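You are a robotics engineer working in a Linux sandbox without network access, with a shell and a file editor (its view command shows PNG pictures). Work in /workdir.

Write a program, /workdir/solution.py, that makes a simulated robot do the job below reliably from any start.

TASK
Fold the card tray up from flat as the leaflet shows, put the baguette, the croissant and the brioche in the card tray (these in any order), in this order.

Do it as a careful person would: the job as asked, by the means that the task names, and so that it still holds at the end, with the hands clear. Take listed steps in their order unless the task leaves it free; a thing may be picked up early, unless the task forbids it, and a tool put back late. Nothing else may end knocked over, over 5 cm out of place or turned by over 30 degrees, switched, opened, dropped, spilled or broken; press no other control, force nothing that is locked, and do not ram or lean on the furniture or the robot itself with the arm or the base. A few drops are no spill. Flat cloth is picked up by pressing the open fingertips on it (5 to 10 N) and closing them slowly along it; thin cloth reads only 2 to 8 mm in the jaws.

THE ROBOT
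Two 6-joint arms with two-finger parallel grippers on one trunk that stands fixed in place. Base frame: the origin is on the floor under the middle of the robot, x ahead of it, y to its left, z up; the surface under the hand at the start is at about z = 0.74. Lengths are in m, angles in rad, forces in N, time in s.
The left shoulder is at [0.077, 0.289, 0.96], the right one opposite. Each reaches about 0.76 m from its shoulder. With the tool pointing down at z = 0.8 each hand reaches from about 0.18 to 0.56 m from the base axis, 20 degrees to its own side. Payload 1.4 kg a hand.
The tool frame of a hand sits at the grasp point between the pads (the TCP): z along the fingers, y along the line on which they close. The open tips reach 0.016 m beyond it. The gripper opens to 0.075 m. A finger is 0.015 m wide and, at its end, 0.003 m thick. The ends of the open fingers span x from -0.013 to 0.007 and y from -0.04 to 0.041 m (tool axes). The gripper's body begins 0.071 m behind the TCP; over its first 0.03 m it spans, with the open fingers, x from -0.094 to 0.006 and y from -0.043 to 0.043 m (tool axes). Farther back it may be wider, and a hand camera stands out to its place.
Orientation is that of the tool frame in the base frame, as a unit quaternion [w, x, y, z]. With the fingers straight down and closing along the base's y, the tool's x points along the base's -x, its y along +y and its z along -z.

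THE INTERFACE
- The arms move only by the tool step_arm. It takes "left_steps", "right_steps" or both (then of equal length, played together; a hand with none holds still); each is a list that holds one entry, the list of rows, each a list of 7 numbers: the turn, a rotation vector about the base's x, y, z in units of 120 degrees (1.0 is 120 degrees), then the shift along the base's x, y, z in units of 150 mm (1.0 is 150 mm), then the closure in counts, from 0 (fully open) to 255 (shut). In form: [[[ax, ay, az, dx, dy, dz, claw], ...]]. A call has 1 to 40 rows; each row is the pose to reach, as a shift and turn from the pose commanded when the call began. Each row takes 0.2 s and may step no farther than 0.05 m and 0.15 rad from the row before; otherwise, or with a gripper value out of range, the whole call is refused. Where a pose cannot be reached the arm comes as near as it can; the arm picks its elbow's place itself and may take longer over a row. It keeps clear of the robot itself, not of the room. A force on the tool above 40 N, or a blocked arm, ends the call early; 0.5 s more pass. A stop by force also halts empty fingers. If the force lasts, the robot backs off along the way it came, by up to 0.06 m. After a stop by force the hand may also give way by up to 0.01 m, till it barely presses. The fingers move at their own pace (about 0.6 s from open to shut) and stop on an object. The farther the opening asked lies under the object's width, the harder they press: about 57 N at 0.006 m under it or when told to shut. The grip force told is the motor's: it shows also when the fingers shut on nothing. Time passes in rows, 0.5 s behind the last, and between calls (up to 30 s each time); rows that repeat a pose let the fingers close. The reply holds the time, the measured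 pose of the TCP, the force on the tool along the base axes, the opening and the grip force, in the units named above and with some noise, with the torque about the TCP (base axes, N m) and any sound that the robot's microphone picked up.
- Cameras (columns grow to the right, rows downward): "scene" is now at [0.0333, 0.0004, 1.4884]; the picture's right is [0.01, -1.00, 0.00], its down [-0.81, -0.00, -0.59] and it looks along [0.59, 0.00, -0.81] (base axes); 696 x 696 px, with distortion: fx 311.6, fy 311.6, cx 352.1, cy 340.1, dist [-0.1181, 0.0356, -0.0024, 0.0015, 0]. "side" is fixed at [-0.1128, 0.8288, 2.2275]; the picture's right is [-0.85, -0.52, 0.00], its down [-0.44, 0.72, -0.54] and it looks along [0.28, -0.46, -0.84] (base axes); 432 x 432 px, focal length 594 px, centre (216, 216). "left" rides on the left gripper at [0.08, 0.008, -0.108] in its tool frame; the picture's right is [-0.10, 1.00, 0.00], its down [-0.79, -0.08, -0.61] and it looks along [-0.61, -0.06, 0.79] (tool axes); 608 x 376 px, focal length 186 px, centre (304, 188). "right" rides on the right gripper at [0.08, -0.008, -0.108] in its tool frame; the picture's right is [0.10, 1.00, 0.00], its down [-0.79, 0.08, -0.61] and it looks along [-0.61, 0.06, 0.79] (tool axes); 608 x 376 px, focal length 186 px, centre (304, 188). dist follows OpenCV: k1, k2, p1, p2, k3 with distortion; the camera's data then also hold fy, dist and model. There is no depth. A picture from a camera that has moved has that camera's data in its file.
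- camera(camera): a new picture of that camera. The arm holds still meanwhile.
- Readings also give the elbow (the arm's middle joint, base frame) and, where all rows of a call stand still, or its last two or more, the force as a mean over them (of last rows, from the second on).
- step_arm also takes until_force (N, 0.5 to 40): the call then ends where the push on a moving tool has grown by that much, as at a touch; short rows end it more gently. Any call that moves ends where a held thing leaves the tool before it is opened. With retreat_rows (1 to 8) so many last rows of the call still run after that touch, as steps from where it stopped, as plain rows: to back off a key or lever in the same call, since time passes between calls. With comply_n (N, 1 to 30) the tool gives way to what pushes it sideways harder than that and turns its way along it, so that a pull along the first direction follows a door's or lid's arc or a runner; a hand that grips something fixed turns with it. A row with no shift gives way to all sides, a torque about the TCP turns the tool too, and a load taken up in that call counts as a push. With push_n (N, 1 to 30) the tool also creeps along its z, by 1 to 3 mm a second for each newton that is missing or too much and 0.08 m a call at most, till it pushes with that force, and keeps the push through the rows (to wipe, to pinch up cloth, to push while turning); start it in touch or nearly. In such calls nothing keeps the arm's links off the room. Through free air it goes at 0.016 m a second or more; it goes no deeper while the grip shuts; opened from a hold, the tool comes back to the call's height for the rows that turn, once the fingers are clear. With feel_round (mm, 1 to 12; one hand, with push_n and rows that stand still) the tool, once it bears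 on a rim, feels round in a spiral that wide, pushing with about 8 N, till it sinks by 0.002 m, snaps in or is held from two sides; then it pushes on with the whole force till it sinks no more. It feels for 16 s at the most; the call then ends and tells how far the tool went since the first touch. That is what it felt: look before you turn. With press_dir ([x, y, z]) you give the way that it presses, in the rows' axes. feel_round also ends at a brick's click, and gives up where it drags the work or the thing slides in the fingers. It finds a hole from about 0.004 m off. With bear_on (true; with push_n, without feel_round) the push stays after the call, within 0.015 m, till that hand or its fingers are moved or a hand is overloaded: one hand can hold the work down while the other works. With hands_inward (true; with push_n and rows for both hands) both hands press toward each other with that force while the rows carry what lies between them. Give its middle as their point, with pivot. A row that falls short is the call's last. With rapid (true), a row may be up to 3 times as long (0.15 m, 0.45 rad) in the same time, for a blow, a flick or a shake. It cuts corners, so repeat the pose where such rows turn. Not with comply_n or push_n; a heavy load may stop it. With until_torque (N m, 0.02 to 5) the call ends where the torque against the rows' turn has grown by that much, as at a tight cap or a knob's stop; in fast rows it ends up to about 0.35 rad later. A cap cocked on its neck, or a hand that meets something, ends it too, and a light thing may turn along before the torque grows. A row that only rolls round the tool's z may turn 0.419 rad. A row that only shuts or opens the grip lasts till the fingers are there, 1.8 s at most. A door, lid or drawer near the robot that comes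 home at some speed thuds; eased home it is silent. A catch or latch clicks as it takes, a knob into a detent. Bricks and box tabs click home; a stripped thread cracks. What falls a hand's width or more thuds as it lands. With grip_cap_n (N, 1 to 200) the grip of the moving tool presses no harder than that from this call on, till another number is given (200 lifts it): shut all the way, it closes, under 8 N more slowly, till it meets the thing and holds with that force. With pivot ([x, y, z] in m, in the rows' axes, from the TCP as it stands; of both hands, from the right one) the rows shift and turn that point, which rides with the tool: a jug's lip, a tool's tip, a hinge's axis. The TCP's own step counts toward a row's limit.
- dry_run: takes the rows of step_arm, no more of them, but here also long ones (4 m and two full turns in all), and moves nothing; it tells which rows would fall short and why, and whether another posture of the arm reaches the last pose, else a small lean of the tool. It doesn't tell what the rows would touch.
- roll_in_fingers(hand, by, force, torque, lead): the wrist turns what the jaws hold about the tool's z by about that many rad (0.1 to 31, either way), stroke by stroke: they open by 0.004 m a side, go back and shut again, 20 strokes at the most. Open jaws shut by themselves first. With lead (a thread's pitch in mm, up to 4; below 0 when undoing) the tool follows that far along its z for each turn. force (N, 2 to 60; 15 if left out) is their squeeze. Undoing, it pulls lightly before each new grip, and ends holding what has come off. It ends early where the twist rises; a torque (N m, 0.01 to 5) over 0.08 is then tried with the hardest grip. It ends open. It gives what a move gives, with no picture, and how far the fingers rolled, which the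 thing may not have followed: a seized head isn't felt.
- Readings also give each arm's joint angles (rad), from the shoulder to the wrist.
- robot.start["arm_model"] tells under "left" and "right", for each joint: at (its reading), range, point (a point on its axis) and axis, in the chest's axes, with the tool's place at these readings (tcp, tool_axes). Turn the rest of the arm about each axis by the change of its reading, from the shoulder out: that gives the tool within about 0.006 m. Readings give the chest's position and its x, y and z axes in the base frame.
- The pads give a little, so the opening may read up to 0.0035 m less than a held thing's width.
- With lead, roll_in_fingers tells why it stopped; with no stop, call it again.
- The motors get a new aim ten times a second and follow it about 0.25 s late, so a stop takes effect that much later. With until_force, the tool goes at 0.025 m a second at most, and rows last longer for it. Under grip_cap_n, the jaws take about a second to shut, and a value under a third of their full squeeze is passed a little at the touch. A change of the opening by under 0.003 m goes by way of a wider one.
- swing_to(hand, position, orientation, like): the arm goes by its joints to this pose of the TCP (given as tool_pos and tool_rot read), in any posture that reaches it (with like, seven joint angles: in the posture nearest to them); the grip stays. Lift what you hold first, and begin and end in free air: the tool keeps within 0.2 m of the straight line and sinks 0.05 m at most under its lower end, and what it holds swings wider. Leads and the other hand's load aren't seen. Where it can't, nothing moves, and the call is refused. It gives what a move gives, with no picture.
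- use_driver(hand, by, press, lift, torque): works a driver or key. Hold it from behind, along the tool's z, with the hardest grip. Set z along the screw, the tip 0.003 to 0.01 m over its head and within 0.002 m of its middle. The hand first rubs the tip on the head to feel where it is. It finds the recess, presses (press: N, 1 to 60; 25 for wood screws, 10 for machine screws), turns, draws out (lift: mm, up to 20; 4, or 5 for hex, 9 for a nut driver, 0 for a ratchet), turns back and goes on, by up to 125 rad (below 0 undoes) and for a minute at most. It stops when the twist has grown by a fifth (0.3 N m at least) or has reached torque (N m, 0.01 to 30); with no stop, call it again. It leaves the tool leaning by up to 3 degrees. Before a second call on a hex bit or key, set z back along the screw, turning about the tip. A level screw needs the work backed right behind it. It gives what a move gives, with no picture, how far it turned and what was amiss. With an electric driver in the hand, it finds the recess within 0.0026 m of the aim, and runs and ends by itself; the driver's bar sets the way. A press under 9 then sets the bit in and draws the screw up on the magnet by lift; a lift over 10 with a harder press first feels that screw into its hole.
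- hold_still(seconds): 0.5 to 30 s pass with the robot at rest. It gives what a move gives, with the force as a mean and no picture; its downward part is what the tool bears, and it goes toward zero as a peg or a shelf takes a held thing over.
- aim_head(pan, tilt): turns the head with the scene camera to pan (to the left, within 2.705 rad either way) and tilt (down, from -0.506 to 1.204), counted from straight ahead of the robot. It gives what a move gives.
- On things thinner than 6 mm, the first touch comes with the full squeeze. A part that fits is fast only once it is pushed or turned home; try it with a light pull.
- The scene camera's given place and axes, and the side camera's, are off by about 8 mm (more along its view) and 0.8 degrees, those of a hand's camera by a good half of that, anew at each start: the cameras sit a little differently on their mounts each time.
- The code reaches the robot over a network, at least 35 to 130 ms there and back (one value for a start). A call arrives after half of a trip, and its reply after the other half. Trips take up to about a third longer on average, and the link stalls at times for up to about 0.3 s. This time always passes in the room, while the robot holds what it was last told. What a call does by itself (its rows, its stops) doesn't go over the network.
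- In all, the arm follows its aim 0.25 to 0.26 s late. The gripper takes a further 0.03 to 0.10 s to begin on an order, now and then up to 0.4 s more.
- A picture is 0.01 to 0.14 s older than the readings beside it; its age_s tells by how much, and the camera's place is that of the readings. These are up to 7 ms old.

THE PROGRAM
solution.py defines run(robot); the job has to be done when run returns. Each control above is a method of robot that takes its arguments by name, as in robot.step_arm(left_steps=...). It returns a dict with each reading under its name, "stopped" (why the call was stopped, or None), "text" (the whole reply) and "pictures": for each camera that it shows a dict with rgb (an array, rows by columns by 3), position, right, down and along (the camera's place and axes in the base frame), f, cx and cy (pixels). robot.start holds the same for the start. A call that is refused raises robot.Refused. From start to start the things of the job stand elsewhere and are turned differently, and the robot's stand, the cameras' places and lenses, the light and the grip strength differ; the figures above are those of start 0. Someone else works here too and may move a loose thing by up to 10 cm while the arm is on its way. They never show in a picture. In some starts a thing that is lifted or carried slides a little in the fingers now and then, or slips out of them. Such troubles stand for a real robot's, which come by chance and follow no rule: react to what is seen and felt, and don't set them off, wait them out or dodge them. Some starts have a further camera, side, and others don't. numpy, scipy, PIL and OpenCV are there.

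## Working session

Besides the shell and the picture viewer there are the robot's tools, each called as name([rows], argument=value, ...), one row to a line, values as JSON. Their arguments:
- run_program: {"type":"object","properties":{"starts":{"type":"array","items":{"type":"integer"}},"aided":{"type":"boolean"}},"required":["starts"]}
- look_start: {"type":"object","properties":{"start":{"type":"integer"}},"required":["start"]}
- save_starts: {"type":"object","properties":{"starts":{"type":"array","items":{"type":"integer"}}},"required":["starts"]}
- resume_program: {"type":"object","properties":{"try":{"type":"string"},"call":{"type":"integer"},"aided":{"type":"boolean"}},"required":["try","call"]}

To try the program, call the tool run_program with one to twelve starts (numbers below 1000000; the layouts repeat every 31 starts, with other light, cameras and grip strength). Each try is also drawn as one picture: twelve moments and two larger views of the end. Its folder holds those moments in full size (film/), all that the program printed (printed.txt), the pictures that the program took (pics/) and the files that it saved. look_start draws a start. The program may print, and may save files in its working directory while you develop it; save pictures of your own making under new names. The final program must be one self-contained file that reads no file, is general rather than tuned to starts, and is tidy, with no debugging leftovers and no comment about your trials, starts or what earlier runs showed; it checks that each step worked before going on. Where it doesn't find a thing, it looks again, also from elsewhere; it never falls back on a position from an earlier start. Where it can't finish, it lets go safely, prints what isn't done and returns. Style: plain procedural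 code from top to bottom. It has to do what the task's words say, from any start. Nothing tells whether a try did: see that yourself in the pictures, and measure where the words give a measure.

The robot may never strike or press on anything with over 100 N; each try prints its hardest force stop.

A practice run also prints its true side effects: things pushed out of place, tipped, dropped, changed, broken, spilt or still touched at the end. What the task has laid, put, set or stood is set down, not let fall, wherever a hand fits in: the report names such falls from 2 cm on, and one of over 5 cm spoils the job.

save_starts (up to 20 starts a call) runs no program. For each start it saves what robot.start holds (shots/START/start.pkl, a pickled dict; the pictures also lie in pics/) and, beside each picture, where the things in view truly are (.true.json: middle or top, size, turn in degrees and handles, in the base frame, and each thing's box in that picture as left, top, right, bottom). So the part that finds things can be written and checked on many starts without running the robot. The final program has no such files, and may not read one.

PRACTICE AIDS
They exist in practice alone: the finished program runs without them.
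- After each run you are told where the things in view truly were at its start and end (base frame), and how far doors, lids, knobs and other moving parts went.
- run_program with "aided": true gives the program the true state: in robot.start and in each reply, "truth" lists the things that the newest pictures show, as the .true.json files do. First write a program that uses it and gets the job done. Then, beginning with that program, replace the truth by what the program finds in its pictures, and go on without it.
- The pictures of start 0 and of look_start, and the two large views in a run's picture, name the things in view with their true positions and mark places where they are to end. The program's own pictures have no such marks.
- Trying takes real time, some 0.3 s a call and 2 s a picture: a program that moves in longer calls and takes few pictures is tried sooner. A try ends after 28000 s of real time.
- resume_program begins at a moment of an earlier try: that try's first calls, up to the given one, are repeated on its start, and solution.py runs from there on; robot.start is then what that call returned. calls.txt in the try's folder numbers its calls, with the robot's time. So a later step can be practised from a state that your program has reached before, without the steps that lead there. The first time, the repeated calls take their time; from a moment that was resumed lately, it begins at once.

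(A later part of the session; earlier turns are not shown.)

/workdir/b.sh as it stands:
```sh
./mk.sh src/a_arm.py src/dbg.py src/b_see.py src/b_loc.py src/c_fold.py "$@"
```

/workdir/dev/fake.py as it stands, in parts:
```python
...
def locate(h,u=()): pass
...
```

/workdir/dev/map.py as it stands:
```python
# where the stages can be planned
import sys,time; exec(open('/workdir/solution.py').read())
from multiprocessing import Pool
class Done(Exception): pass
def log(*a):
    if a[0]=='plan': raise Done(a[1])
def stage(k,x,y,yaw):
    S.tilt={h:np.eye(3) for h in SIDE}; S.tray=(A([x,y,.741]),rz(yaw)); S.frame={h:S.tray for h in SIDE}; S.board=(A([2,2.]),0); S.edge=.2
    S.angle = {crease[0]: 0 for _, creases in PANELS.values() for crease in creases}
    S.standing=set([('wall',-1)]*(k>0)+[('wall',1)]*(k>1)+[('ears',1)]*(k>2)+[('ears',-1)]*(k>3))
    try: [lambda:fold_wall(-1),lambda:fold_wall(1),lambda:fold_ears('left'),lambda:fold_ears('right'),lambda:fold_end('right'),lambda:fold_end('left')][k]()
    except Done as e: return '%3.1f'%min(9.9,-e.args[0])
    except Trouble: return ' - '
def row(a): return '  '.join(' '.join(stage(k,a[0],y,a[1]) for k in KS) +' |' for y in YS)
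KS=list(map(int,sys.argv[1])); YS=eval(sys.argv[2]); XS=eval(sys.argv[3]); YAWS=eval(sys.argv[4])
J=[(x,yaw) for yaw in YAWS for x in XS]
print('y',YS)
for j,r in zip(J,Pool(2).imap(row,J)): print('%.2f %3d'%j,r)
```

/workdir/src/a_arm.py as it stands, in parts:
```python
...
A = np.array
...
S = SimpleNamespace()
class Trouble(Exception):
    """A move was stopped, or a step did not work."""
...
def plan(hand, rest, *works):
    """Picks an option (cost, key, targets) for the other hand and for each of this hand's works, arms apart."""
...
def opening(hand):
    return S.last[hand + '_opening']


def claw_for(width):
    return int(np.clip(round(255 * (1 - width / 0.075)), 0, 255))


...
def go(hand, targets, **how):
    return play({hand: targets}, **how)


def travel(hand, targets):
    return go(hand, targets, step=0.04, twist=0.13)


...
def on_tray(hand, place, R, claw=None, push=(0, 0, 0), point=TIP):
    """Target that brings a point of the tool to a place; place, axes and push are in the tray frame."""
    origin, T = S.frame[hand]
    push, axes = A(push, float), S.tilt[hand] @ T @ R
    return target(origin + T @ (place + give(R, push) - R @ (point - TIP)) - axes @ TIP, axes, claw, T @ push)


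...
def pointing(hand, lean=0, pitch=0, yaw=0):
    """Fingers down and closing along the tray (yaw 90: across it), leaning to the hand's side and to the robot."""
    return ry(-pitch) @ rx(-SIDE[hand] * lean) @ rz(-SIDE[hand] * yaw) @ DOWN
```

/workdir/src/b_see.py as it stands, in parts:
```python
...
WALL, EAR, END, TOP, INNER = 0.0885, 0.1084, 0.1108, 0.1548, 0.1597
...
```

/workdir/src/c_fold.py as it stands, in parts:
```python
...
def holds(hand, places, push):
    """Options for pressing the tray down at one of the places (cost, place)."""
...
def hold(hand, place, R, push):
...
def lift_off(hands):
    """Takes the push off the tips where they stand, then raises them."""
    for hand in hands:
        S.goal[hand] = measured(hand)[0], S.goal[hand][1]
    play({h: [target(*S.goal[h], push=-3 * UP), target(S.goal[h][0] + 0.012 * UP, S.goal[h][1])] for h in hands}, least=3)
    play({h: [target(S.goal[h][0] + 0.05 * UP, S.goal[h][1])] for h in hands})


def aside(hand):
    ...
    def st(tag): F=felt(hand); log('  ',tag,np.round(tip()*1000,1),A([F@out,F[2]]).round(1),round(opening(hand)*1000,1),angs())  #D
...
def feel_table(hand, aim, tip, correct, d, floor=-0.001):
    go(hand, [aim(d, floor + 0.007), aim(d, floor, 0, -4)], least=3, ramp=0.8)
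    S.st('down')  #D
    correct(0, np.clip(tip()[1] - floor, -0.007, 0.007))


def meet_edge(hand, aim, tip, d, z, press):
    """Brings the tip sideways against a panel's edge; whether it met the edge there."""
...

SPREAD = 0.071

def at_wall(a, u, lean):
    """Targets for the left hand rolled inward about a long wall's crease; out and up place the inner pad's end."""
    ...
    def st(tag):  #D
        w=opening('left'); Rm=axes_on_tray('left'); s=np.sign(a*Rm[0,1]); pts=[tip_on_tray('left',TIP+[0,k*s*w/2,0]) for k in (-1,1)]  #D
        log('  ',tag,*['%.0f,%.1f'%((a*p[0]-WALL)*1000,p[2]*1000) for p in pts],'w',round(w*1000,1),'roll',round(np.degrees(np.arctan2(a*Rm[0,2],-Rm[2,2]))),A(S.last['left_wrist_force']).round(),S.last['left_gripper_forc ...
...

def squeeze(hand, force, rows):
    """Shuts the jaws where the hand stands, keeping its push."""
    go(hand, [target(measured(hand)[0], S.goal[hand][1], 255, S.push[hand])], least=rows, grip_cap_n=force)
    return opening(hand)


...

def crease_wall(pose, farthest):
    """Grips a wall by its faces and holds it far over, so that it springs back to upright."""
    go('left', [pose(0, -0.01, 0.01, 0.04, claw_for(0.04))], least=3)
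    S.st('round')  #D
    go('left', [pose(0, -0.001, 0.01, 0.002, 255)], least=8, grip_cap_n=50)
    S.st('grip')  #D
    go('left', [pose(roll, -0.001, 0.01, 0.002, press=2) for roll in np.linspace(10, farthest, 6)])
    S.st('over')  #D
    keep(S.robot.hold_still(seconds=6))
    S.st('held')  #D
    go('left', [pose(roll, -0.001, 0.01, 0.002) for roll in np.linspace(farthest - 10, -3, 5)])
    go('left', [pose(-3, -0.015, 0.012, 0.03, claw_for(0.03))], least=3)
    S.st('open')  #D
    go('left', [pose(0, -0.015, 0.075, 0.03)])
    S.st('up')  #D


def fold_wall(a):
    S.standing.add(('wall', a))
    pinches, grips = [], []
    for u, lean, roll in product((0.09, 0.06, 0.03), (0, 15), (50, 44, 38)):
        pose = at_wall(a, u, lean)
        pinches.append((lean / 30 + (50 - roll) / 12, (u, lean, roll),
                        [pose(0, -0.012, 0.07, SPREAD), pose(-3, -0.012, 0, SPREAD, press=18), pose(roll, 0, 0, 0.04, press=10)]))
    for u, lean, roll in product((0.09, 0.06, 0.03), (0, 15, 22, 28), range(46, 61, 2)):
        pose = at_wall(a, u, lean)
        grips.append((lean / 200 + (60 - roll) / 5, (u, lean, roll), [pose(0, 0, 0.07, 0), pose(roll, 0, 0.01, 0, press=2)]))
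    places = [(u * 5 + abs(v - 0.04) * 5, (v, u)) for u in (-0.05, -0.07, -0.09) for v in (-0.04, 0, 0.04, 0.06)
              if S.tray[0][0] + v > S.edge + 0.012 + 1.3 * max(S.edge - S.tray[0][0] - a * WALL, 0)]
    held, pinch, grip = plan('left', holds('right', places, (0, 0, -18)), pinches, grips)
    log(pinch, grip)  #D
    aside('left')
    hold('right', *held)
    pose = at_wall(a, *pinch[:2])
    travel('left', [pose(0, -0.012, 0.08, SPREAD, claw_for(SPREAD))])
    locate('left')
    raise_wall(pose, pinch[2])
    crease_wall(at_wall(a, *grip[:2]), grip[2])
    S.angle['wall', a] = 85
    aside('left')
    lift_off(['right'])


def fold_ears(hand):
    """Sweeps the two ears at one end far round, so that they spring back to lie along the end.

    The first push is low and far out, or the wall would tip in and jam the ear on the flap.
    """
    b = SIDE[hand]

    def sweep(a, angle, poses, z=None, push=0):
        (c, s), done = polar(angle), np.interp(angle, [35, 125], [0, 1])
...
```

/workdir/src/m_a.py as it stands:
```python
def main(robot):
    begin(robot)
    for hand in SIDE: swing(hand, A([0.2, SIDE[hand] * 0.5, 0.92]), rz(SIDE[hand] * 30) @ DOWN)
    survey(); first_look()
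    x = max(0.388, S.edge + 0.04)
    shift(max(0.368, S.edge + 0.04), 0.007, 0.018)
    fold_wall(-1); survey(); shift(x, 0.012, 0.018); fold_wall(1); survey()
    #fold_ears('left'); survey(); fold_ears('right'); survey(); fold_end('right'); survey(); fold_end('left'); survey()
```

run_program(starts=[20,1,24], aided=true)

```text
start 20: the program ran to its end; ended at 97 s after 60 calls; force stops 1, the hardest at 40 N; side effects: card tray is still touched; card tray front is still touched; picture: runs/063_start20/film.png
truly, at the start (base frame, m): card tray middle [0.389, 0.123, 0.741], turned -83.0 degrees; baguette middle [0.581, -0.311, 0.77], turned 173.0 degrees; card tray inside top [0.393, 0.123, 0.742], turned -83.0 degrees; croissant middle [0.407, -0.291, 0.771], turned 173.0 degrees; brioche middle [0.499, -0.271, 0.78], turned 173.0 degrees; card tray front wall middle [0.279, 0.109, 0.741], turned to 0.0 degrees (shut 90.0, open 0.0); card tray right front ear middle [0.3, -0.038, 0.741], turned to 0.0 degrees (shut 90.0, open 0.0); wooden bread board middle [0.494, -0.301, 0.746], turned 173.0 degrees; card tray right outer wall middle [0.406, -0.009, 0.741], turned to 0.0 degrees (shut 90.0, open 0.0); card tray right wall top middle [0.409, -0.033, 0.741], turned to 0.0 degrees (shut 90.0, open 0.0); card tray right inner wall middle [0.412, -0.057, 0.741], turned to 0.0 degrees (shut 90.0, open 0.0); card tray left front ear middle [0.262, 0.256, 0.741], turned to 0.0 degrees (shut 90.0, open 0.0); card tray left outer wall middle [0.372, 0.255, 0.741], turned to 0.0 degrees (shut 90.0, open 0.0); card tray left wall top middle [0.369, 0.279, 0.741], turned to 0.0 degrees (shut 90.0, open 0.0); card tray back wall middle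 [0.499, 0.137, 0.741], turned to 0.0 degrees (shut 90.0, open 0.0); card tray right back ear middle [0.516, -0.01, 0.741], turned to 0.0 degrees (shut 90.0, open 0.0)
truly, at the end (base frame, m): card tray middle [0.376, 0.113, 0.741], turned -91.0 degrees; baguette middle [0.581, -0.311, 0.77], turned 173.0 degrees; card tray inside top [0.38, 0.113, 0.742], turned -91.0 degrees; croissant middle [0.407, -0.291, 0.771], turned 173.0 degrees; brioche middle [0.499, -0.271, 0.78], turned 173.0 degrees; card tray right outer wall middle [0.374, -0.02, 0.741], turned to 0.3 degrees (shut 90.0, open 0.0); card tray left front ear middle [0.269, 0.263, 0.741], turned to 0.4 degrees (shut 90.0, open 0.0); card tray right wall top middle [0.374, -0.044, 0.741], turned to 0.4 degrees (shut 90.0, open 0.0); card tray right back ear middle [0.483, -0.036, 0.741], turned to 0.2 degrees (shut 90.0, open 0.0); card tray front wall middle [0.265, 0.115, 0.741], turned to -0.1 degrees (shut 90.0, open 0.0); card tray right inner wall middle [0.373, -0.068, 0.742], turned to -0.0 degrees (shut 90.0, open 0.0); card tray back wall middle [0.486, 0.112, 0.741], turned to 0.4 degrees (shut 90.0, open 0.0); card tray left outer wall middle [0.378, 0.246, 0.741], turned to 0.5 degrees (shut 90.0, open 0.0); card tray left wall top middle [0.378, 0.271, 0.741], turned to 0.1 degrees (shut 90.0, open 0.0); card tray left inner wall middle [0.378, 0.294, 0.742], turned to -0.1 degrees (shut 90.0, open 0.0); card tray right front ear middle [0.265, -0.033, 0.742], turned to 1.6 degrees (shut 90.0, open 0.0)
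truly, parts that move: card tray front wall turns from 90 (shut) to 0 (open) degrees: 0 at the start, -0.2 to 0 on the way, -0.1 at the end; card tray right front ear turns from 90 (shut) to 0 (open) degrees: 0 at the start, 0 to 1.6 on the way, 1.6 at the end; card tray right outer wall turns from 90 (shut) to 0 (open) degrees: 0 at the start, -0.1 to 0.4 on the way, 0.3 at the end; card tray right wall top turns from 90 (shut) to 0 (open) degrees: 0 at the start, 0 to 0.4 on the way, 0.4 at the end; card tray right inner wall turns from 90 (shut) to 0 (open) degrees: 0 at the start, 0 to 0 on the way, -0 at the end; card tray left front ear turns from 90 (shut) to 0 (open) degrees: 0 at the start, 0 to 1.2 on the way, 0.4 at the end; card tray left outer wall turns from 90 (shut) to 0 (open) degrees: 0 at the start, 0 to 0.7 on the way, 0.5 at the end; card tray left wall top turns from 90 (shut) to 0 (open) degrees: 0 at the start, 0 to 0.3 on the way, 0.1 at the end
TROUBLE stopped in row 10 (left hand): the force on the tool passed its limit at 40 N (the readings are from after the stop); the commanded pose is now the measured one

start 1: the program ran to its end; ended at 284 s after 148 calls; force stops 0; side effects: card tray is still touched; picture: runs/063_start1/film.png
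truly, at the start (base frame, m): card tray middle [0.413, 0.098, 0.741], turned -84.0 degrees; baguette middle [0.496, -0.276, 0.77], turned -59.0 degrees; card tray inside top [0.417, 0.098, 0.742], turned -84.0 degrees; croissant middle [0.587, -0.426, 0.771], turned -59.0 degrees; brioche middle [0.515, -0.365, 0.78], turned -59.0 degrees; card tray front wall middle [0.303, 0.086, 0.741], turned to 0.0 degrees (shut 90.0, open 0.0); card tray right front ear middle [0.32, -0.061, 0.741], turned to 0.0 degrees (shut 90.0, open 0.0); card tray right outer wall middle [0.427, -0.035, 0.741], turned to 0.0 degrees (shut 90.0, open 0.0); card tray right wall top middle [0.43, -0.059, 0.741], turned to 0.0 degrees (shut 90.0, open 0.0); card tray right inner wall middle [0.432, -0.083, 0.741], turned to 0.0 degrees (shut 90.0, open 0.0); card tray left front ear middle [0.289, 0.233, 0.741], turned to 0.0 degrees (shut 90.0, open 0.0); card tray left outer wall middle [0.4, 0.23, 0.741], turned to 0.0 degrees (shut 90.0, open 0.0); card tray left wall top middle [0.397, 0.254, 0.741], turned to 0.0 degrees (shut 90.0, open 0.0); card tray back wall middle [0.523, 0.109, 0.741], turned to 0.0 degrees (shut 90.0, open 0.0); card tray right back ear middle [0.537, -0.038, 0.741], turned to 0.0 degrees (shut 90.0, open 0.0); card tray left inner wall middle [0.394, 0.278, 0.741], turned to 0.0 degrees (shut 90.0, open 0.0)
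truly, at the end (base frame, m): card tray middle [0.388, 0.113, 0.741], turned -88.0 degrees; baguette middle [0.496, -0.276, 0.77], turned -59.0 degrees; card tray inside top [0.392, 0.113, 0.742], turned -88.0 degrees; croissant middle [0.587, -0.426, 0.771], turned -59.0 degrees; brioche middle [0.515, -0.365, 0.78], turned -59.0 degrees; card tray right outer wall middle [0.392, -0.02, 0.741], turned to 0.2 degrees (shut 90.0, open 0.0); card tray left back ear middle [0.493, 0.264, 0.741], turned to 0.6 degrees (shut 90.0, open 0.0); card tray right wall top middle [0.393, -0.045, 0.741], turned to 0.3 degrees (shut 90.0, open 0.0); card tray back wall middle [0.499, 0.116, 0.741], turned to 0.0 degrees (shut 90.0, open 0.0); card tray right inner wall middle [0.393, -0.068, 0.741], turned to -0.0 degrees (shut 90.0, open 0.0); card tray right back ear middle [0.501, -0.032, 0.742], turned to 1.1 degrees (shut 90.0, open 0.0); card tray left outer wall middle [0.385, 0.246, 0.741], turned to 0.6 degrees (shut 90.0, open 0.0); card tray left wall top middle [0.384, 0.27, 0.741], turned to -0.0 degrees (shut 90.0, open 0.0); card tray right front ear middle [0.3, -0.038, 0.761], turned to -0.8 degrees (shut 90.0, open 0.0); card tray left inner wall middle [0.383, 0.294, 0.742], turned to -0.2 degrees (shut 90.0, open 0.0); card tray front wall middle [0.297, 0.11, 0.763], turned to 82.0 degrees (shut 90.0, open 0.0)
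truly, parts that move: card tray front wall turns from 90 (shut) to 0 (open) degrees: 0 at the start, 0 to 140.7 on the way, 82 at the end; card tray right front ear turns from 90 (shut) to 0 (open) degrees: 0 at the start, -7 to 0.3 on the way, -0.8 at the end; card tray right outer wall turns from 90 (shut) to 0 (open) degrees: 0 at the start, -0.1 to 0.7 on the way, 0.2 at the end; card tray right wall top turns from 90 (shut) to 0 (open) degrees: 0 at the start, 0 to 0.4 on the way, 0.3 at the end; card tray right inner wall turns from 90 (shut) to 0 (open) degrees: 0 at the start, 0 to 0 on the way, -0 at the end; card tray left front ear turns from 90 (shut) to 0 (open) degrees: 0 at the start, -7 to 0.2 on the way, -1 at the end; card tray left outer wall turns from 90 (shut) to 0 (open) degrees: 0 at the start, -0.1 to 1 on the way, 0.6 at the end; card tray left wall top turns from 90 (shut) to 0 (open) degrees: 0 at the start, 0 to 0.5 on the way, -0 at the end
TROUBLE a long wall does not come up

start 24: the program ran to its end; ended at 177 s after 96 calls; force stops 1, the hardest at 40 N; side effects: card tray is still touched; card tray front is still touched; picture: runs/063_start24/film.png
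truly, at the start (base frame, m): card tray middle [0.517, 0.196, 0.741], turned 70.0 degrees; baguette middle [0.467, -0.244, 0.77], turned -19.0 degrees; card tray inside top [0.513, 0.198, 0.742], turned 70.0 degrees; croissant middle [0.632, -0.301, 0.771], turned -19.0 degrees; brioche middle [0.538, -0.3, 0.78], turned -19.0 degrees; card tray left back ear middle [0.363, 0.095, 0.741], turned to 0.0 degrees (shut 90.0, open 0.0); card tray left wall top middle [0.462, 0.049, 0.741], turned to 0.0 degrees (shut 90.0, open 0.0); card tray left inner wall middle [0.454, 0.026, 0.741], turned to 0.0 degrees (shut 90.0, open 0.0); card tray left outer wall middle [0.471, 0.072, 0.741], turned to 0.0 degrees (shut 90.0, open 0.0); card tray back wall middle [0.413, 0.235, 0.741], turned to 0.0 degrees (shut 90.0, open 0.0); card tray left front ear middle [0.568, 0.02, 0.741], turned to 0.0 degrees (shut 90.0, open 0.0); card tray right back ear middle [0.466, 0.373, 0.741], turned to 0.0 degrees (shut 90.0, open 0.0); card tray front wall middle [0.621, 0.158, 0.741], turned to 0.0 degrees (shut 90.0, open 0.0); card tray right outer wall middle [0.563, 0.321, 0.741], turned to 0.0 degrees (shut 90.0, open 0.0); wooden bread board middle [0.55, -0.273, 0.746], turned -19.0 degrees; card tray right wall top middle [0.572, 0.344, 0.741], turned to 0.0 degrees (shut 90.0, open 0.0)
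truly, at the end (base frame, m): card tray middle [0.379, 0.122, 0.741], turned 91.0 degrees; baguette middle [0.467, -0.244, 0.77], turned -19.0 degrees; card tray inside top [0.375, 0.122, 0.742], turned 91.0 degrees; croissant middle [0.632, -0.301, 0.771], turned -19.0 degrees; brioche middle [0.538, -0.3, 0.78], turned -19.0 degrees; card tray left outer wall middle [0.382, -0.011, 0.741], turned to 0.1 degrees (shut 90.0, open 0.0); card tray left wall top middle [0.383, -0.035, 0.741], turned to -0.3 degrees (shut 90.0, open 0.0); card tray right front ear middle [0.485, 0.272, 0.742], turned to 1.4 degrees (shut 90.0, open 0.0); card tray front wall middle [0.49, 0.124, 0.741], turned to -0.1 degrees (shut 90.0, open 0.0); card tray left inner wall middle [0.383, -0.059, 0.741], turned to 0.3 degrees (shut 90.0, open 0.0); card tray left back ear middle [0.291, -0.028, 0.761], turned to -0.9 degrees (shut 90.0, open 0.0); card tray left front ear middle [0.492, -0.024, 0.741], turned to 0.7 degrees (shut 90.0, open 0.0); card tray right outer wall middle [0.376, 0.255, 0.741], turned to 0.6 degrees (shut 90.0, open 0.0); card tray back wall middle [0.288, 0.12, 0.763], turned to 82.8 degrees (shut 90.0, open 0.0); card tray right wall top middle [0.375, 0.279, 0.741], turned to -0.0 degrees (shut 90.0, open 0.0); card tray right inner wall middle [0.375, 0.303, 0.742], turned to -0.1 degrees (shut 90.0, open 0.0)
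truly, parts that move: card tray left back ear turns from 90 (shut) to 0 (open) degrees: 0 at the start, -10 to 0 on the way, -0.9 at the end; card tray left wall top turns from 90 (shut) to 0 (open) degrees: 0 at the start, -0.3 to 0.1 on the way, -0.3 at the end; card tray left inner wall turns from 90 (shut) to 0 (open) degrees: 0 at the start, 0 to 0.4 on the way, 0.3 at the end; card tray left outer wall turns from 90 (shut) to 0 (open) degrees: 0 at the start, -0.1 to 0.2 on the way, 0.1 at the end; card tray back wall turns from 90 (shut) to 0 (open) degrees: 0 at the start, 0 to 142.2 on the way, 82.8 at the end; card tray left front ear turns from 90 (shut) to 0 (open) degrees: 0 at the start, 0 to 0.9 on the way, 0.7 at the end; card tray right back ear turns from 90 (shut) to 0 (open) degrees: 0 at the start, -10 to 0.1 on the way, -1 at the end; card tray front wall turns from 90 (shut) to 0 (open) degrees: 0 at the start, -0.1 to 0.4 on the way, -0.1 at the end
TROUBLE stopped in row 10 (left hand): the force on the tool passed its limit at 40 N (the readings are from after the stop); the commanded pose is now the measured one
```

```bash
cd /workdir; for r in runs/063_start{20,1,24}; do echo == $r; sed -n '/^hold/,$p' $r/log.txt | grep -v "^   fit\|^calib\|^bias\|^   open\|^shift\|^plan\|locate right" | cut -c1-110 | head -42 ; done
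```

```text
== runs/063_start20
hold [ 37.7 -91.8   1. ] [1.9, -0.1, 19.2]
  locate left [0.3705 0.1125 0.7449] [0.4 0.7 2.7]
   press -5,-1.5 65,-3.2 w 70.2 roll -1 [-1. -1. 17.] 0.1 17.7 
   shut 38,-1.4 38,-1.4 w 0.0 roll -1 [ 1. -1. 11.] 5.0 16.8 
   press -4,-1.4 67,-3.7 w 70.6 roll -2 [-2.  1. 20.] 0.3 16.7 
   shut 26,-1.4 41,-2.3 w 15.1 roll -3 [-1. -3. 21.] 19.7 14.5 
   rolled 2,3.9 2,3.9 w 0.0 roll 49 [-3. -0.  8.] 2.2 17.6 
   press -6,-1.5 64,-1.6 w 70.2 roll 0 [-2.  0. 18.] 0.0 17.0 
   shut 32,-1.4 32,-1.4 w 0.0 roll 0 [ 0. -3. 11.] 3.1 18.8 RFe=2
   press -7,-1.4 64,-3.2 w 70.9 roll -1 [-2. -0. 19.] 0.0 16.6 
  NOTE stopped in row 10 (left hand): the force on the tool passed its limit at 40 N (the readings are from af
TROUBLE stopped in row 10 (left hand): the force on the tool passed its limit at 40 N (the readings are from a
== runs/063_start1
hold [ 37.3 -92.3   1.2] [2.1, 0.1, 18.3]
  locate left [0.3696 0.1095 0.7422] [0.9 1.6 2.7]
   press -8,1.0 63,-1.0 w 70.7 roll -2 [-3. -0. 20.] 0.1 17.9 
   shut 12,1.4 42,-0.0 w 30.1 roll -3 [-1. -1. 12.] 17.9 17.4 F=4
   rolled 7,22.6 21,40.9 w 23.1 roll 52 [-0. -2. 14.] 26.9 18.0 F=60
   press -7,0.8 64,-2.0 w 70.4 roll -2 [-2. -0. 19.] 0.1 15.5 
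   shut 4,3.4 32,0.7 w 28.4 roll -6 [-2. -1. 16.] 19.1 17.1 F=35
   rolled -2,7.8 -0,9.6 w 2.4 roll 47 [-12.   1.  13.] 32.1 17.2 F=131
   round -7,9.7 33,9.9 w 39.8 roll 0 [ 1. -3. -3.] 0.1 17.2 F=65 B=1
   grip -4,13.5 -3,13.4 w 1.0 roll 0 [-4. -1.  4.] 57.6 16.4 F=89
   over -16,14.5 -16,15.3 w 1.0 roll 52 [-1. -2.  7.] 56.7 17.2 F=140 RFe=-4 LFe=-4
   held -16,14.6 -16,15.4 w 1.0 roll 52 [-1. -3.  8.] 56.9 16.8 RFe=-7 LFe=-7
   up -20,77.2 10,76.5 w 30.1 roll -1 [-0. -2. -2.] 0.2 18.1 
walls 82 0
survey [0.3748 0.1111 0.741 ] 0.2 edge 0.251 board (array([ 0.53, -0.35]), -60)
    #64  tray [0.373, 0.11, 0.741] -89.0 tilt 0 F=83 B=1 RFe=-1 RBe=1 LFe=-1 Ro=1
    #64  tray [0.373, 0.11, 0.741] -89.0 tilt 0 F=83 B=1 RFe=-1 RBe=1 LFe=-1 Ro=1
  locate left [0.3655 0.1082 0.741 ] [-0.1  1.5  2.7]
walls 82 0
survey [0.4018 0.1081 0.741 ] -1.0 edge 0.251 board (array([ 0.53, -0.35]), -60)
    #76  tray [0.4, 0.107, 0.741] -90.0 tilt 0 F=83 B=1 RFe=-1 LFe=-1
    #76  tray [0.4, 0.107, 0.741] -90.0 tilt 0 F=83 B=1 RFe=-1 LFe=-1
  locate left [0.3925 0.1049 0.741 ] [-0.   1.2  2.5]
walls 82 0
survey [0.3916 0.1093 0.741 ] -0.7 edge 0.251 board (array([ 0.53, -0.35]), -60)
    #88  tray [0.39, 0.108, 0.741] -90.0 tilt 0 F=83 B=1 RFe=-1 LFe=-1
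    #88  tray [0.39, 0.108, 0.741] -90.0 tilt 0 F=83 B=1 RFe=-1 LFe=-1
(0.09, 0, 50) (0.03, 0, 60)
hold [ 36.4 -91.5   1.9] [0.7, -1.3, 19.1]
  locate left [0.3872 0.111  0.7409] [0.6 1.  3. ]
   press -13,1.1 57,-1.6 w 70.4 roll -2 [-6.  2. 16.] 0.0 18.2 
   shut 18,0.8 39,0.6 w 21.3 roll -1 [ 2. -1. 12.] 3.8 19.3 B=-0
   rolled -0,-2.2 -0,-2.2 w 0.0 roll 48 [ 3. -0.  7.] 1.0 19.8 
   press -16,2.9 55,-1.5 w 70.7 roll -4 [-2. -1. 20.] 0.1 18.0 
   shut 21,0.7 36,0.6 w 14.8 roll -1 [ 4. -2. 13.] 1.9 17.3 LBe=2
   press -16,0.2 54,-2.0 w 70.7 roll -2 [ 2. -2. 19.] 0.0 16.1 
   shut 10,0.9 31,0.8 w 21.1 roll 0 [ 2. -1. 14.] 4.9 17.9 
   rolled -1,-2.1 -1,-2.1 w 0.0 roll 48 [ 0.  1. 10.] 0.0 17.3 
   press -15,1.4 55,-1.6 w 70.9 roll -2 [-6.  0. 18.] 0.0 16.6 
   shut 31,0.6 31,0.6 w 0.0 roll 0 [ 5. -0. 16.] 28.2 17.4 RBe=2
   press -14,2.8 56,-1.5 w 70.0 roll -4 [-6.  0. 19.] 0.1 17.4 
   shut 35,0.5 36,0.5 w 0.7 roll 0 [ 5. -2. 16.] 5.1 18.1 
== runs/063_start24
hold [ 36.6 -91.1  -1.3] [3.0, 0.6, 17.8]
  locate left [0.3865 0.1178 0.7386] [ 0.7 -0.8 -1.5]
   press -6,3.5 64,1.7 w 70.2 roll -1 [-4. -1. 26.] 0.1 17.8 
   shut 15,5.5 42,4.1 w 27.6 roll -3 [ 0. -1. 13.] 23.9 16.7 B=5
   rolled 11,22.6 22,38.0 w 19.3 roll 53 [-4.  2. 16.] 27.9 16.0 B=63
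   press -7,3.5 63,0.1 w 70.8 roll -3 [-3. -2. 25.] 0.0 17.4 
   shut 4,4.7 16,3.1 w 12.0 roll -8 [4. 0. 6.] 5.1 17.8 B=65
   round -5,7.3 36,8.2 w 40.4 roll 1 [0. 0. 3.] 0.0 17.5 B=43
   grip 3,13.0 4,13.0 w 1.2 roll 1 [-5. -2.  4.] 58.0 18.1 B=91
   over -5,8.4 -4,9.2 w 1.1 roll 53 [-6.  3.  4.] 58.2 18.2 B=142 RBe=-7 LBe=-7
   held -5,8.5 -4,9.3 w 1.1 roll 53 [-7.  1.  4.] 57.6 18.0 RBe=-10 LBe=-10
   up -21,78.7 9,77.9 w 30.0 roll -1 [-0. -2. -2.] 0.1 17.1 
walls 82 0
survey [0.3878 0.1207 0.741 ] -2.0 edge 0.349 board (array([ 0.5475, -0.27  ]), -19)
    #63  tray [0.385, 0.12, 0.741] 88.0 tilt 0 B=83 RBe=-1 LBe=-1
    #63  tray [0.385, 0.12, 0.741] 88.0 tilt 0 B=83 RBe=-1 LBe=-1
(0.09, 0, 50) (0.09, 0, 58)
hold [ -3.6 -91.   -1.1] [2.0, -1.2, 18.9]
  locate left [0.3857 0.1181 0.7424] [ 0.7 -0.9 -1.5]
   press -17,1.1 53,-2.5 w 70.1 roll -3 [-4.  1. 15.] 0.0 17.8 
   shut 15,0.3 33,0.2 w 18.6 roll 0 [ 1.  1. 10.] 3.4 19.4 
   rolled 2,4.2 2,4.2 w 0.0 roll 50 [ 2. -1.  9.] 17.3 18.0 
   press -16,2.3 55,-2.5 w 70.9 roll -4 [-4.  0. 16.] 0.0 16.8 
   shut 21,0.2 34,0.1 w 13.0 roll -1 [ 4. -1. 13.] 2.2 18.3 RFe=2
   press -17,-0.2 54,-2.6 w 70.9 roll -2 [-2. -0. 18.] 0.0 16.0 
   shut 11,0.2 29,0.1 w 17.8 roll 0 [ 4. -2. 15.] 2.0 16.7 
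   rolled 3,5.2 3,5.2 w 0.0 roll 50 [ 1.  1. 10.] 0.0 17.1 
   press -17,1.2 53,-2.6 w 70.9 roll -3 [-3.  0. 19.] 0.0 17.3 
  NOTE stopped in row 10 (left hand): the force on the tool passed its limit at 40 N (the readings are from af
TROUBLE stopped in row 10 (left hand): the force on the tool passed its limit at 40 N (the readings are from a
```

```bash
cd /workdir; python3 - <<'E'
s=open('src/c_fold.py').read()
i=s.index("def squeeze(hand"); j=s.index("def crease_wall(pose")
new='''def pop_ear(aim, tip, correct, floor):
    """Pushes a flat ear's end toward its crease, so that it buckles up and stays off the table."""
    travel('left', [aim(EAR_LENGTH + 0.014, 0.06)])
    if floor:
        feel_table('left', aim, tip, correct, EAR_LENGTH + 0.014)
    meet_edge('left', aim, tip, EAR_LENGTH, -0.001 if floor else -0.005, 3 * floor)
    go('left', [aim(*step) for step in ((0.085, -0.001, -7, -1), (0.085, 0.002, -6.5, 0.5), (0.084, 0.008, -5, 1), (0.081, 0.016, -3.5, 0.5),
                                        (0.075, 0.028, -2, 0), (0.066, 0.04, -1, 0), (0.06, 0.046, 0, 0))], ramp=4)
    S.st('rise')  #D
    go('left', [aim(0.09, 0.05), aim(0.09, 0.08)])
    S.st('free')  #D


def raise_wall(pose, farthest):
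    """Pinches the raised ear by its edges and rolls the wall up by it, till it slides flat between the pads."""
    travel('left', [pose(0, -0.012, 0.08, SPREAD, claw_for(SPREAD))])
    for stroke in range(5):
        go('left', [pose(0, -0.012, 0.02, SPREAD, claw_for(SPREAD)), pose(0, -0.012, 0.004, SPREAD)], least=2)
        S.st('down')  #D
        go('left', [pose(0, 0.003, 0.004, 0.03, 255)], least=7, grip_cap_n=50)
        S.st('shut')  #D
        width = opening('left')
        if width > 0.012:
            go('left', [pose(roll, 0.003, 0.004, width, press=2) for roll in np.linspace(10, farthest, 4)])
            S.st('rolled')  #D
        roll, flat = farthest * (width > 0.012), opening('left') < 0.012
        go('left', [pose(roll, -0.008, 0.012, 0.055, claw_for(0.055))], least=3)
        go('left', [pose(0, -0.012, 0.025, SPREAD, claw_for(SPREAD))])
        S.st('open')  #D
        if flat:
            go('left', [pose(0, -0.012, 0.07, SPREAD)])
            return stroke > 0
    return True


'''
s=s[:i]+new+s[j:]
s=s.replace("SPREAD = 0.071","SPREAD, EAR_LENGTH = 0.066, 0.0849")
s=s.replace("""    go('left', [pose(0, -0.01, 0.01, 0.04, claw_for(0.04))], least=3)
    S.st('round')""","""    go('left', [pose(0, -0.012, 0.06, 0.055, claw_for(0.055)), pose(0, -0.012, 0.01, 0.055)])
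    S.st('round')""")
i=s.index("def fold_wall(a)"); j=s.index("def fold_ears(hand)")
new='''def fold_wall(a):
    S.standing.add(('wall', a))
    pokes, pinches, grips = [], [], []
    for lean, pitch in product((0, 10), (0, 10, 20)):
        aim = stroke('left', 1, 1, EAR, a * 0.106, pointing('left', lean, pitch))[0]
        pokes.append(((lean + pitch) / 30, (lean, pitch), [aim(0.1, 0.08), aim(0.1, 0), aim(0.085, 0, -8, -3), aim(0.06, 0.046)]))
    for lean, roll in product((0, 15), (50, 44, 38)):
        pose = at_wall(a, 0.155, lean)
        pinches.append((lean / 30 + (50 - roll) / 12, (lean, roll), [pose(0, -0.012, 0.08, SPREAD), pose(0, 0, 0, SPREAD), pose(roll, 0, 0, 0.04)]))
    for u, lean, roll in product((0.09, 0.06, 0.03), (0, 15, 22, 28), range(46, 61, 2)):
        pose = at_wall(a, u, lean)
        grips.append((lean / 200 + (60 - roll) / 5, (u, lean, roll), [pose(0, 0, 0.07, 0), pose(roll, 0, 0.01, 0, press=2)]))
    places = [(u * 5 + abs(v - 0.02) * 5, (v, u)) for u in (-0.03, -0.06, -0.09) for v in (-0.02, 0.02, 0.05)
              if S.tray[0][0] + v > S.edge + 0.04]
    held, poke, pinch, grip = plan('left', holds('right', places, (0, 3, -18)), pokes, pinches, grips)
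    log(poke, pinch, grip)  #D
    aside('left')
    hold('right', *held)
    for attempt in range(5):
        aim, tip, correct = stroke('left', 1, 1, EAR, a * 0.106, pointing('left', *poke))
        travel('left', [on_tray('left', A([a * 0.05, 0.18, 0.09]), pointing('left', *poke), 255)])
        locate('left')
        pop_ear(aim, tip, correct, S.tray[0][0] + a * 0.1 > S.edge)
        if raise_wall(at_wall(a, 0.155, pinch[0]), pinch[1]):
            break
    else:
        raise Trouble('a long wall does not come up')
    crease_wall(at_wall(a, *grip[:2]), grip[2])
    S.angle['wall', a] = 85
    aside('left')
    lift_off(['right'])


'''
s=s[:i]+new+s[j:]
s=s.replace("for stroke in range(5):","for count in range(5):").replace("return stroke > 0","return count > 0")
open('src/c_fold.py','w').write(s)
E
./b.sh src/m_a.py && python3 dev/map.py 01 "(0.11,0.15,0.2)" "(0.368,0.388)" "(0,)"
```

```text
y (0.11, 0.15, 0.2)
0.37   0 0.9 0.0 |  0.9 0.0 |  0.9 0.0 |
0.39   0 1.3 0.0 |  1.3 0.0 |  1.6 0.0 |
```

run_program(starts=[20,1,24], aided=true)

```text
start 20: the program ran to its end; ended at 184 s after 110 calls; force stops 0; side effects: card tray is still touched; picture: runs/064_start20/film.png
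truly, at the start (base frame, m): card tray middle [0.389, 0.123, 0.741], turned -83.0 degrees; baguette middle [0.581, -0.311, 0.77], turned 173.0 degrees; card tray inside top [0.393, 0.123, 0.742], turned -83.0 degrees; croissant middle [0.407, -0.291, 0.771], turned 173.0 degrees; brioche middle [0.499, -0.271, 0.78], turned 173.0 degrees; card tray front wall middle [0.279, 0.109, 0.741], turned to 0.0 degrees (shut 90.0, open 0.0); card tray right front ear middle [0.3, -0.038, 0.741], turned to 0.0 degrees (shut 90.0, open 0.0); wooden bread board middle [0.494, -0.301, 0.746], turned 173.0 degrees; card tray right outer wall middle [0.406, -0.009, 0.741], turned to 0.0 degrees (shut 90.0, open 0.0); card tray right wall top middle [0.409, -0.033, 0.741], turned to 0.0 degrees (shut 90.0, open 0.0); card tray right inner wall middle [0.412, -0.057, 0.741], turned to 0.0 degrees (shut 90.0, open 0.0); card tray left front ear middle [0.262, 0.256, 0.741], turned to 0.0 degrees (shut 90.0, open 0.0); card tray left outer wall middle [0.372, 0.255, 0.741], turned to 0.0 degrees (shut 90.0, open 0.0); card tray left wall top middle [0.369, 0.279, 0.741], turned to 0.0 degrees (shut 90.0, open 0.0); card tray back wall middle [0.499, 0.137, 0.741], turned to 0.0 degrees (shut 90.0, open 0.0); card tray right back ear middle [0.516, -0.01, 0.741], turned to 0.0 degrees (shut 90.0, open 0.0)
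truly, at the end (base frame, m): card tray middle [0.371, 0.112, 0.741], turned -88.0 degrees; baguette middle [0.581, -0.311, 0.77], turned 173.0 degrees; card tray inside top [0.375, 0.113, 0.742], turned -88.0 degrees; croissant middle [0.407, -0.291, 0.771], turned 173.0 degrees; brioche middle [0.499, -0.271, 0.78], turned 173.0 degrees; card tray right outer wall middle [0.376, -0.02, 0.741], turned to 0.1 degrees (shut 90.0, open 0.0); card tray right wall top middle [0.377, -0.045, 0.741], turned to 0.4 degrees (shut 90.0, open 0.0); card tray right inner wall middle [0.378, -0.069, 0.741], turned to -0.0 degrees (shut 90.0, open 0.0); card tray left front ear middle [0.256, 0.256, 0.741], turned to -0.0 degrees (shut 90.0, open 0.0); card tray right back ear middle [0.485, -0.031, 0.741], turned to 0.0 degrees (shut 90.0, open 0.0); card tray back wall middle [0.481, 0.117, 0.741], turned to 0.0 degrees (shut 90.0, open 0.0); card tray left wall top middle [0.364, 0.27, 0.741], turned to 0.2 degrees (shut 90.0, open 0.0); card tray left outer wall middle [0.365, 0.245, 0.741], turned to 0.1 degrees (shut 90.0, open 0.0); card tray right front ear middle [0.267, -0.04, 0.741], turned to 0.0 degrees (shut 90.0, open 0.0); card tray left inner wall middle [0.363, 0.294, 0.741], turned to -0.0 degrees (shut 90.0, open 0.0); card tray front wall middle [0.26, 0.108, 0.741], turned to 0.1 degrees (shut 90.0, open 0.0)
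truly, parts that move: card tray front wall turns from 90 (shut) to 0 (open) degrees: 0 at the start, 0 to 0.2 on the way, 0.1 at the end; card tray right front ear turns from 90 (shut) to 0 (open) degrees: 0 at the start, 0 to 0 on the way, 0 at the end; card tray right outer wall turns from 90 (shut) to 0 (open) degrees: 0 at the start, -0.1 to 0.1 on the way, 0.1 at the end; card tray right wall top turns from 90 (shut) to 0 (open) degrees: 0 at the start, 0 to 0.4 on the way, 0.4 at the end; card tray right inner wall turns from 90 (shut) to 0 (open) degrees: 0 at the start, 0 to 0 on the way, -0 at the end; card tray left front ear turns from 90 (shut) to 0 (open) degrees: 0 at the start, 0 to 0 on the way, -0 at the end; card tray left outer wall turns from 90 (shut) to 0 (open) degrees: 0 at the start, 0 to 0.2 on the way, 0.1 at the end; card tray left wall top turns from 90 (shut) to 0 (open) degrees: 0 at the start, 0 to 0.3 on the way, 0.2 at the end
TROUBLE a long wall does not come up

start 1: the program ran to its end; ended at 179 s after 110 calls; force stops 0; side effects: card tray is still touched; picture: runs/064_start1/film.png
truly, at the start (base frame, m): card tray middle [0.413, 0.098, 0.741], turned -84.0 degrees; baguette middle [0.496, -0.276, 0.77], turned -59.0 degrees; card tray inside top [0.417, 0.098, 0.742], turned -84.0 degrees; croissant middle [0.587, -0.426, 0.771], turned -59.0 degrees; brioche middle [0.515, -0.365, 0.78], turned -59.0 degrees; card tray front wall middle [0.303, 0.086, 0.741], turned to 0.0 degrees (shut 90.0, open 0.0); card tray right front ear middle [0.32, -0.061, 0.741], turned to 0.0 degrees (shut 90.0, open 0.0); card tray right outer wall middle [0.427, -0.035, 0.741], turned to 0.0 degrees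 (shut 90.0, open 0.0); card tray right wall top middle [0.43, -0.059, 0.741], turned to 0.0 degrees (shut 90.0, open 0.0); card tray right inner wall middle [0.432, -0.083, 0.741], turned to 0.0 degrees (shut 90.0, open 0.0); card tray left front ear middle [0.289, 0.233, 0.741], turned to 0.0 degrees (shut 90.0, open 0.0); card tray left outer wall middle [0.4, 0.23, 0.741], turned to 0.0 degrees (shut 90.0, open 0.0); card tray left wall top middle [0.397, 0.254, 0.741], turned to 0.0 degrees (shut 90.0, open 0.0); card tray back wall middle [0.523, 0.109, 0.741], turned to 0.0 degrees (shut 90.0, open 0.0); card tray right back ear middle [0.537, -0.038, 0.741], turned to 0.0 degrees (shut 90.0, open 0.0); card tray left inner wall middle [0.394, 0.278, 0.741], turned to 0.0 degrees (shut 90.0, open 0.0)
truly, at the end (base frame, m): card tray middle [0.37, 0.11, 0.741], turned -88.0 degrees; baguette middle [0.496, -0.276, 0.77], turned -59.0 degrees; card tray inside top [0.374, 0.111, 0.742], turned -88.0 degrees; croissant middle [0.587, -0.426, 0.771], turned -59.0 degrees; brioche middle [0.515, -0.365, 0.78], turned -59.0 degrees; card tray right outer wall middle [0.376, -0.022, 0.741], turned to 0.1 degrees (shut 90.0, open 0.0); card tray right wall top middle [0.377, -0.047, 0.741], turned to 0.4 degrees (shut 90.0, open 0.0); card tray right inner wall middle [0.378, -0.071, 0.741], turned to -0.0 degrees (shut 90.0, open 0.0); card tray left front ear middle [0.255, 0.254, 0.741], turned to -0.0 degrees (shut 90.0, open 0.0); card tray right back ear middle [0.485, -0.033, 0.741], turned to 0.0 degrees (shut 90.0, open 0.0); card tray back wall middle [0.481, 0.115, 0.741], turned to 0.0 degrees (shut 90.0, open 0.0); card tray left wall top middle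 [0.364, 0.268, 0.741], turned to 0.4 degrees (shut 90.0, open 0.0); card tray left outer wall middle [0.365, 0.243, 0.741], turned to 0.1 degrees (shut 90.0, open 0.0); card tray right front ear middle [0.267, -0.042, 0.741], turned to 0.0 degrees (shut 90.0, open 0.0); card tray left inner wall middle [0.363, 0.292, 0.741], turned to -0.0 degrees (shut 90.0, open 0.0); card tray front wall middle [0.26, 0.106, 0.741], turned to 0.0 degrees (shut 90.0, open 0.0)
truly, parts that move: card tray front wall turns from 90 (shut) to 0 (open) degrees: 0 at the start, 0 to 0.1 on the way, 0 at the end; card tray right front ear turns from 90 (shut) to 0 (open) degrees: 0 at the start, 0 to 0 on the way, 0 at the end; card tray right outer wall turns from 90 (shut) to 0 (open) degrees: 0 at the start, -0.1 to 0.1 on the way, 0.1 at the end; card tray right wall top turns from 90 (shut) to 0 (open) degrees: 0 at the start, 0 to 0.4 on the way, 0.4 at the end; card tray right inner wall turns from 90 (shut) to 0 (open) degrees: 0 at the start, 0 to 0 on the way, -0 at the end; card tray left front ear turns from 90 (shut) to 0 (open) degrees: 0 at the start, 0 to 0 on the way, -0 at the end; card tray left outer wall turns from 90 (shut) to 0 (open) degrees: 0 at the start, -0.1 to 0.2 on the way, 0.1 at the end; card tray left wall top turns from 90 (shut) to 0 (open) degrees: 0 at the start, 0 to 0.4 on the way, 0.4 at the end
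TROUBLE a long wall does not come up

start 24: the program ran to its end; ended at 245 s after 129 calls; force stops 0; side effects: none; picture: runs/064_start24/film.png
truly, at the start (base frame, m): card tray middle [0.517, 0.196, 0.741], turned 70.0 degrees; baguette middle [0.467, -0.244, 0.77], turned -19.0 degrees; card tray inside top [0.513, 0.198, 0.742], turned 70.0 degrees; croissant middle [0.632, -0.301, 0.771], turned -19.0 degrees; brioche middle [0.538, -0.3, 0.78], turned -19.0 degrees; card tray left back ear middle [0.363, 0.095, 0.741], turned to 0.0 degrees (shut 90.0, open 0.0); card tray left wall top middle [0.462, 0.049, 0.741], turned to 0.0 degrees (shut 90.0, open 0.0); card tray left inner wall middle [0.454, 0.026, 0.741], turned to 0.0 degrees (shut 90.0, open 0.0); card tray left outer wall middle [0.471, 0.072, 0.741], turned to 0.0 degrees (shut 90.0, open 0.0); card tray back wall middle [0.413, 0.235, 0.741], turned to 0.0 degrees (shut 90.0, open 0.0); card tray left front ear middle [0.568, 0.02, 0.741], turned to 0.0 degrees (shut 90.0, open 0.0); card tray right back ear middle [0.466, 0.373, 0.741], turned to 0.0 degrees (shut 90.0, open 0.0); card tray front wall middle [0.621, 0.158, 0.741], turned to 0.0 degrees (shut 90.0, open 0.0); card tray right outer wall middle [0.563, 0.321, 0.741], turned to 0.0 degrees (shut 90.0, open 0.0); wooden bread board middle [0.55, -0.273, 0.746], turned -19.0 degrees; card tray right wall top middle [0.572, 0.344, 0.741], turned to 0.0 degrees (shut 90.0, open 0.0)
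truly, at the end (base frame, m): card tray middle [0.385, 0.129, 0.741], turned 88.0 degrees; baguette middle [0.467, -0.244, 0.77], turned -19.0 degrees; card tray inside top [0.381, 0.129, 0.742], turned 88.0 degrees; croissant middle [0.632, -0.301, 0.771], turned -19.0 degrees; brioche middle [0.538, -0.3, 0.78], turned -19.0 degrees; card tray right back ear middle [0.298, 0.28, 0.761], turned to -1.3 degrees (shut 90.0, open 0.0); card tray right inner wall middle [0.391, 0.31, 0.741], turned to 0.4 degrees (shut 90.0, open 0.0); card tray right wall top middle [0.39, 0.286, 0.741], turned to 0.1 degrees (shut 90.0, open 0.0); card tray right outer wall middle [0.389, 0.262, 0.741], turned to 0.2 degrees (shut 90.0, open 0.0); card tray right front ear middle [0.496, 0.274, 0.752], turned to 1.3 degrees (shut 90.0, open 0.0); card tray back wall middle [0.294, 0.132, 0.763], turned to 83.2 degrees (shut 90.0, open 0.0); wooden bread board middle [0.55, -0.273, 0.746], turned -19.0 degrees
truly, parts that move: card tray left back ear turns from 90 (shut) to 0 (open) degrees: 0 at the start, -10.7 to 0 on the way, -0.9 at the end; card tray left wall top turns from 90 (shut) to 0 (open) degrees: 0 at the start, 0 to 0.4 on the way, 0.3 at the end; card tray left inner wall turns from 90 (shut) to 0 (open) degrees: 0 at the start, 0 to 0.1 on the way, 0 at the end; card tray left outer wall turns from 90 (shut) to 0 (open) degrees: 0 at the start, 0 to 0.9 on the way, 0.6 at the end; card tray back wall turns from 90 (shut) to 0 (open) degrees: 0 at the start, 0 to 142.5 on the way, 83.2 at the end; card tray left front ear turns from 90 (shut) to 0 (open) degrees: 0 at the start, 0 to 1.2 on the way, 0.6 at the end; card tray right back ear turns from 90 (shut)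 to 0 (open) degrees: 0 at the start, -12.4 to 37.9 on the way, -1.3 at the end; card tray front wall turns from 90 (shut) to 0 (open) degrees: 0 at the start, 0 to 87.2 on the way, 30.2 at the end
```

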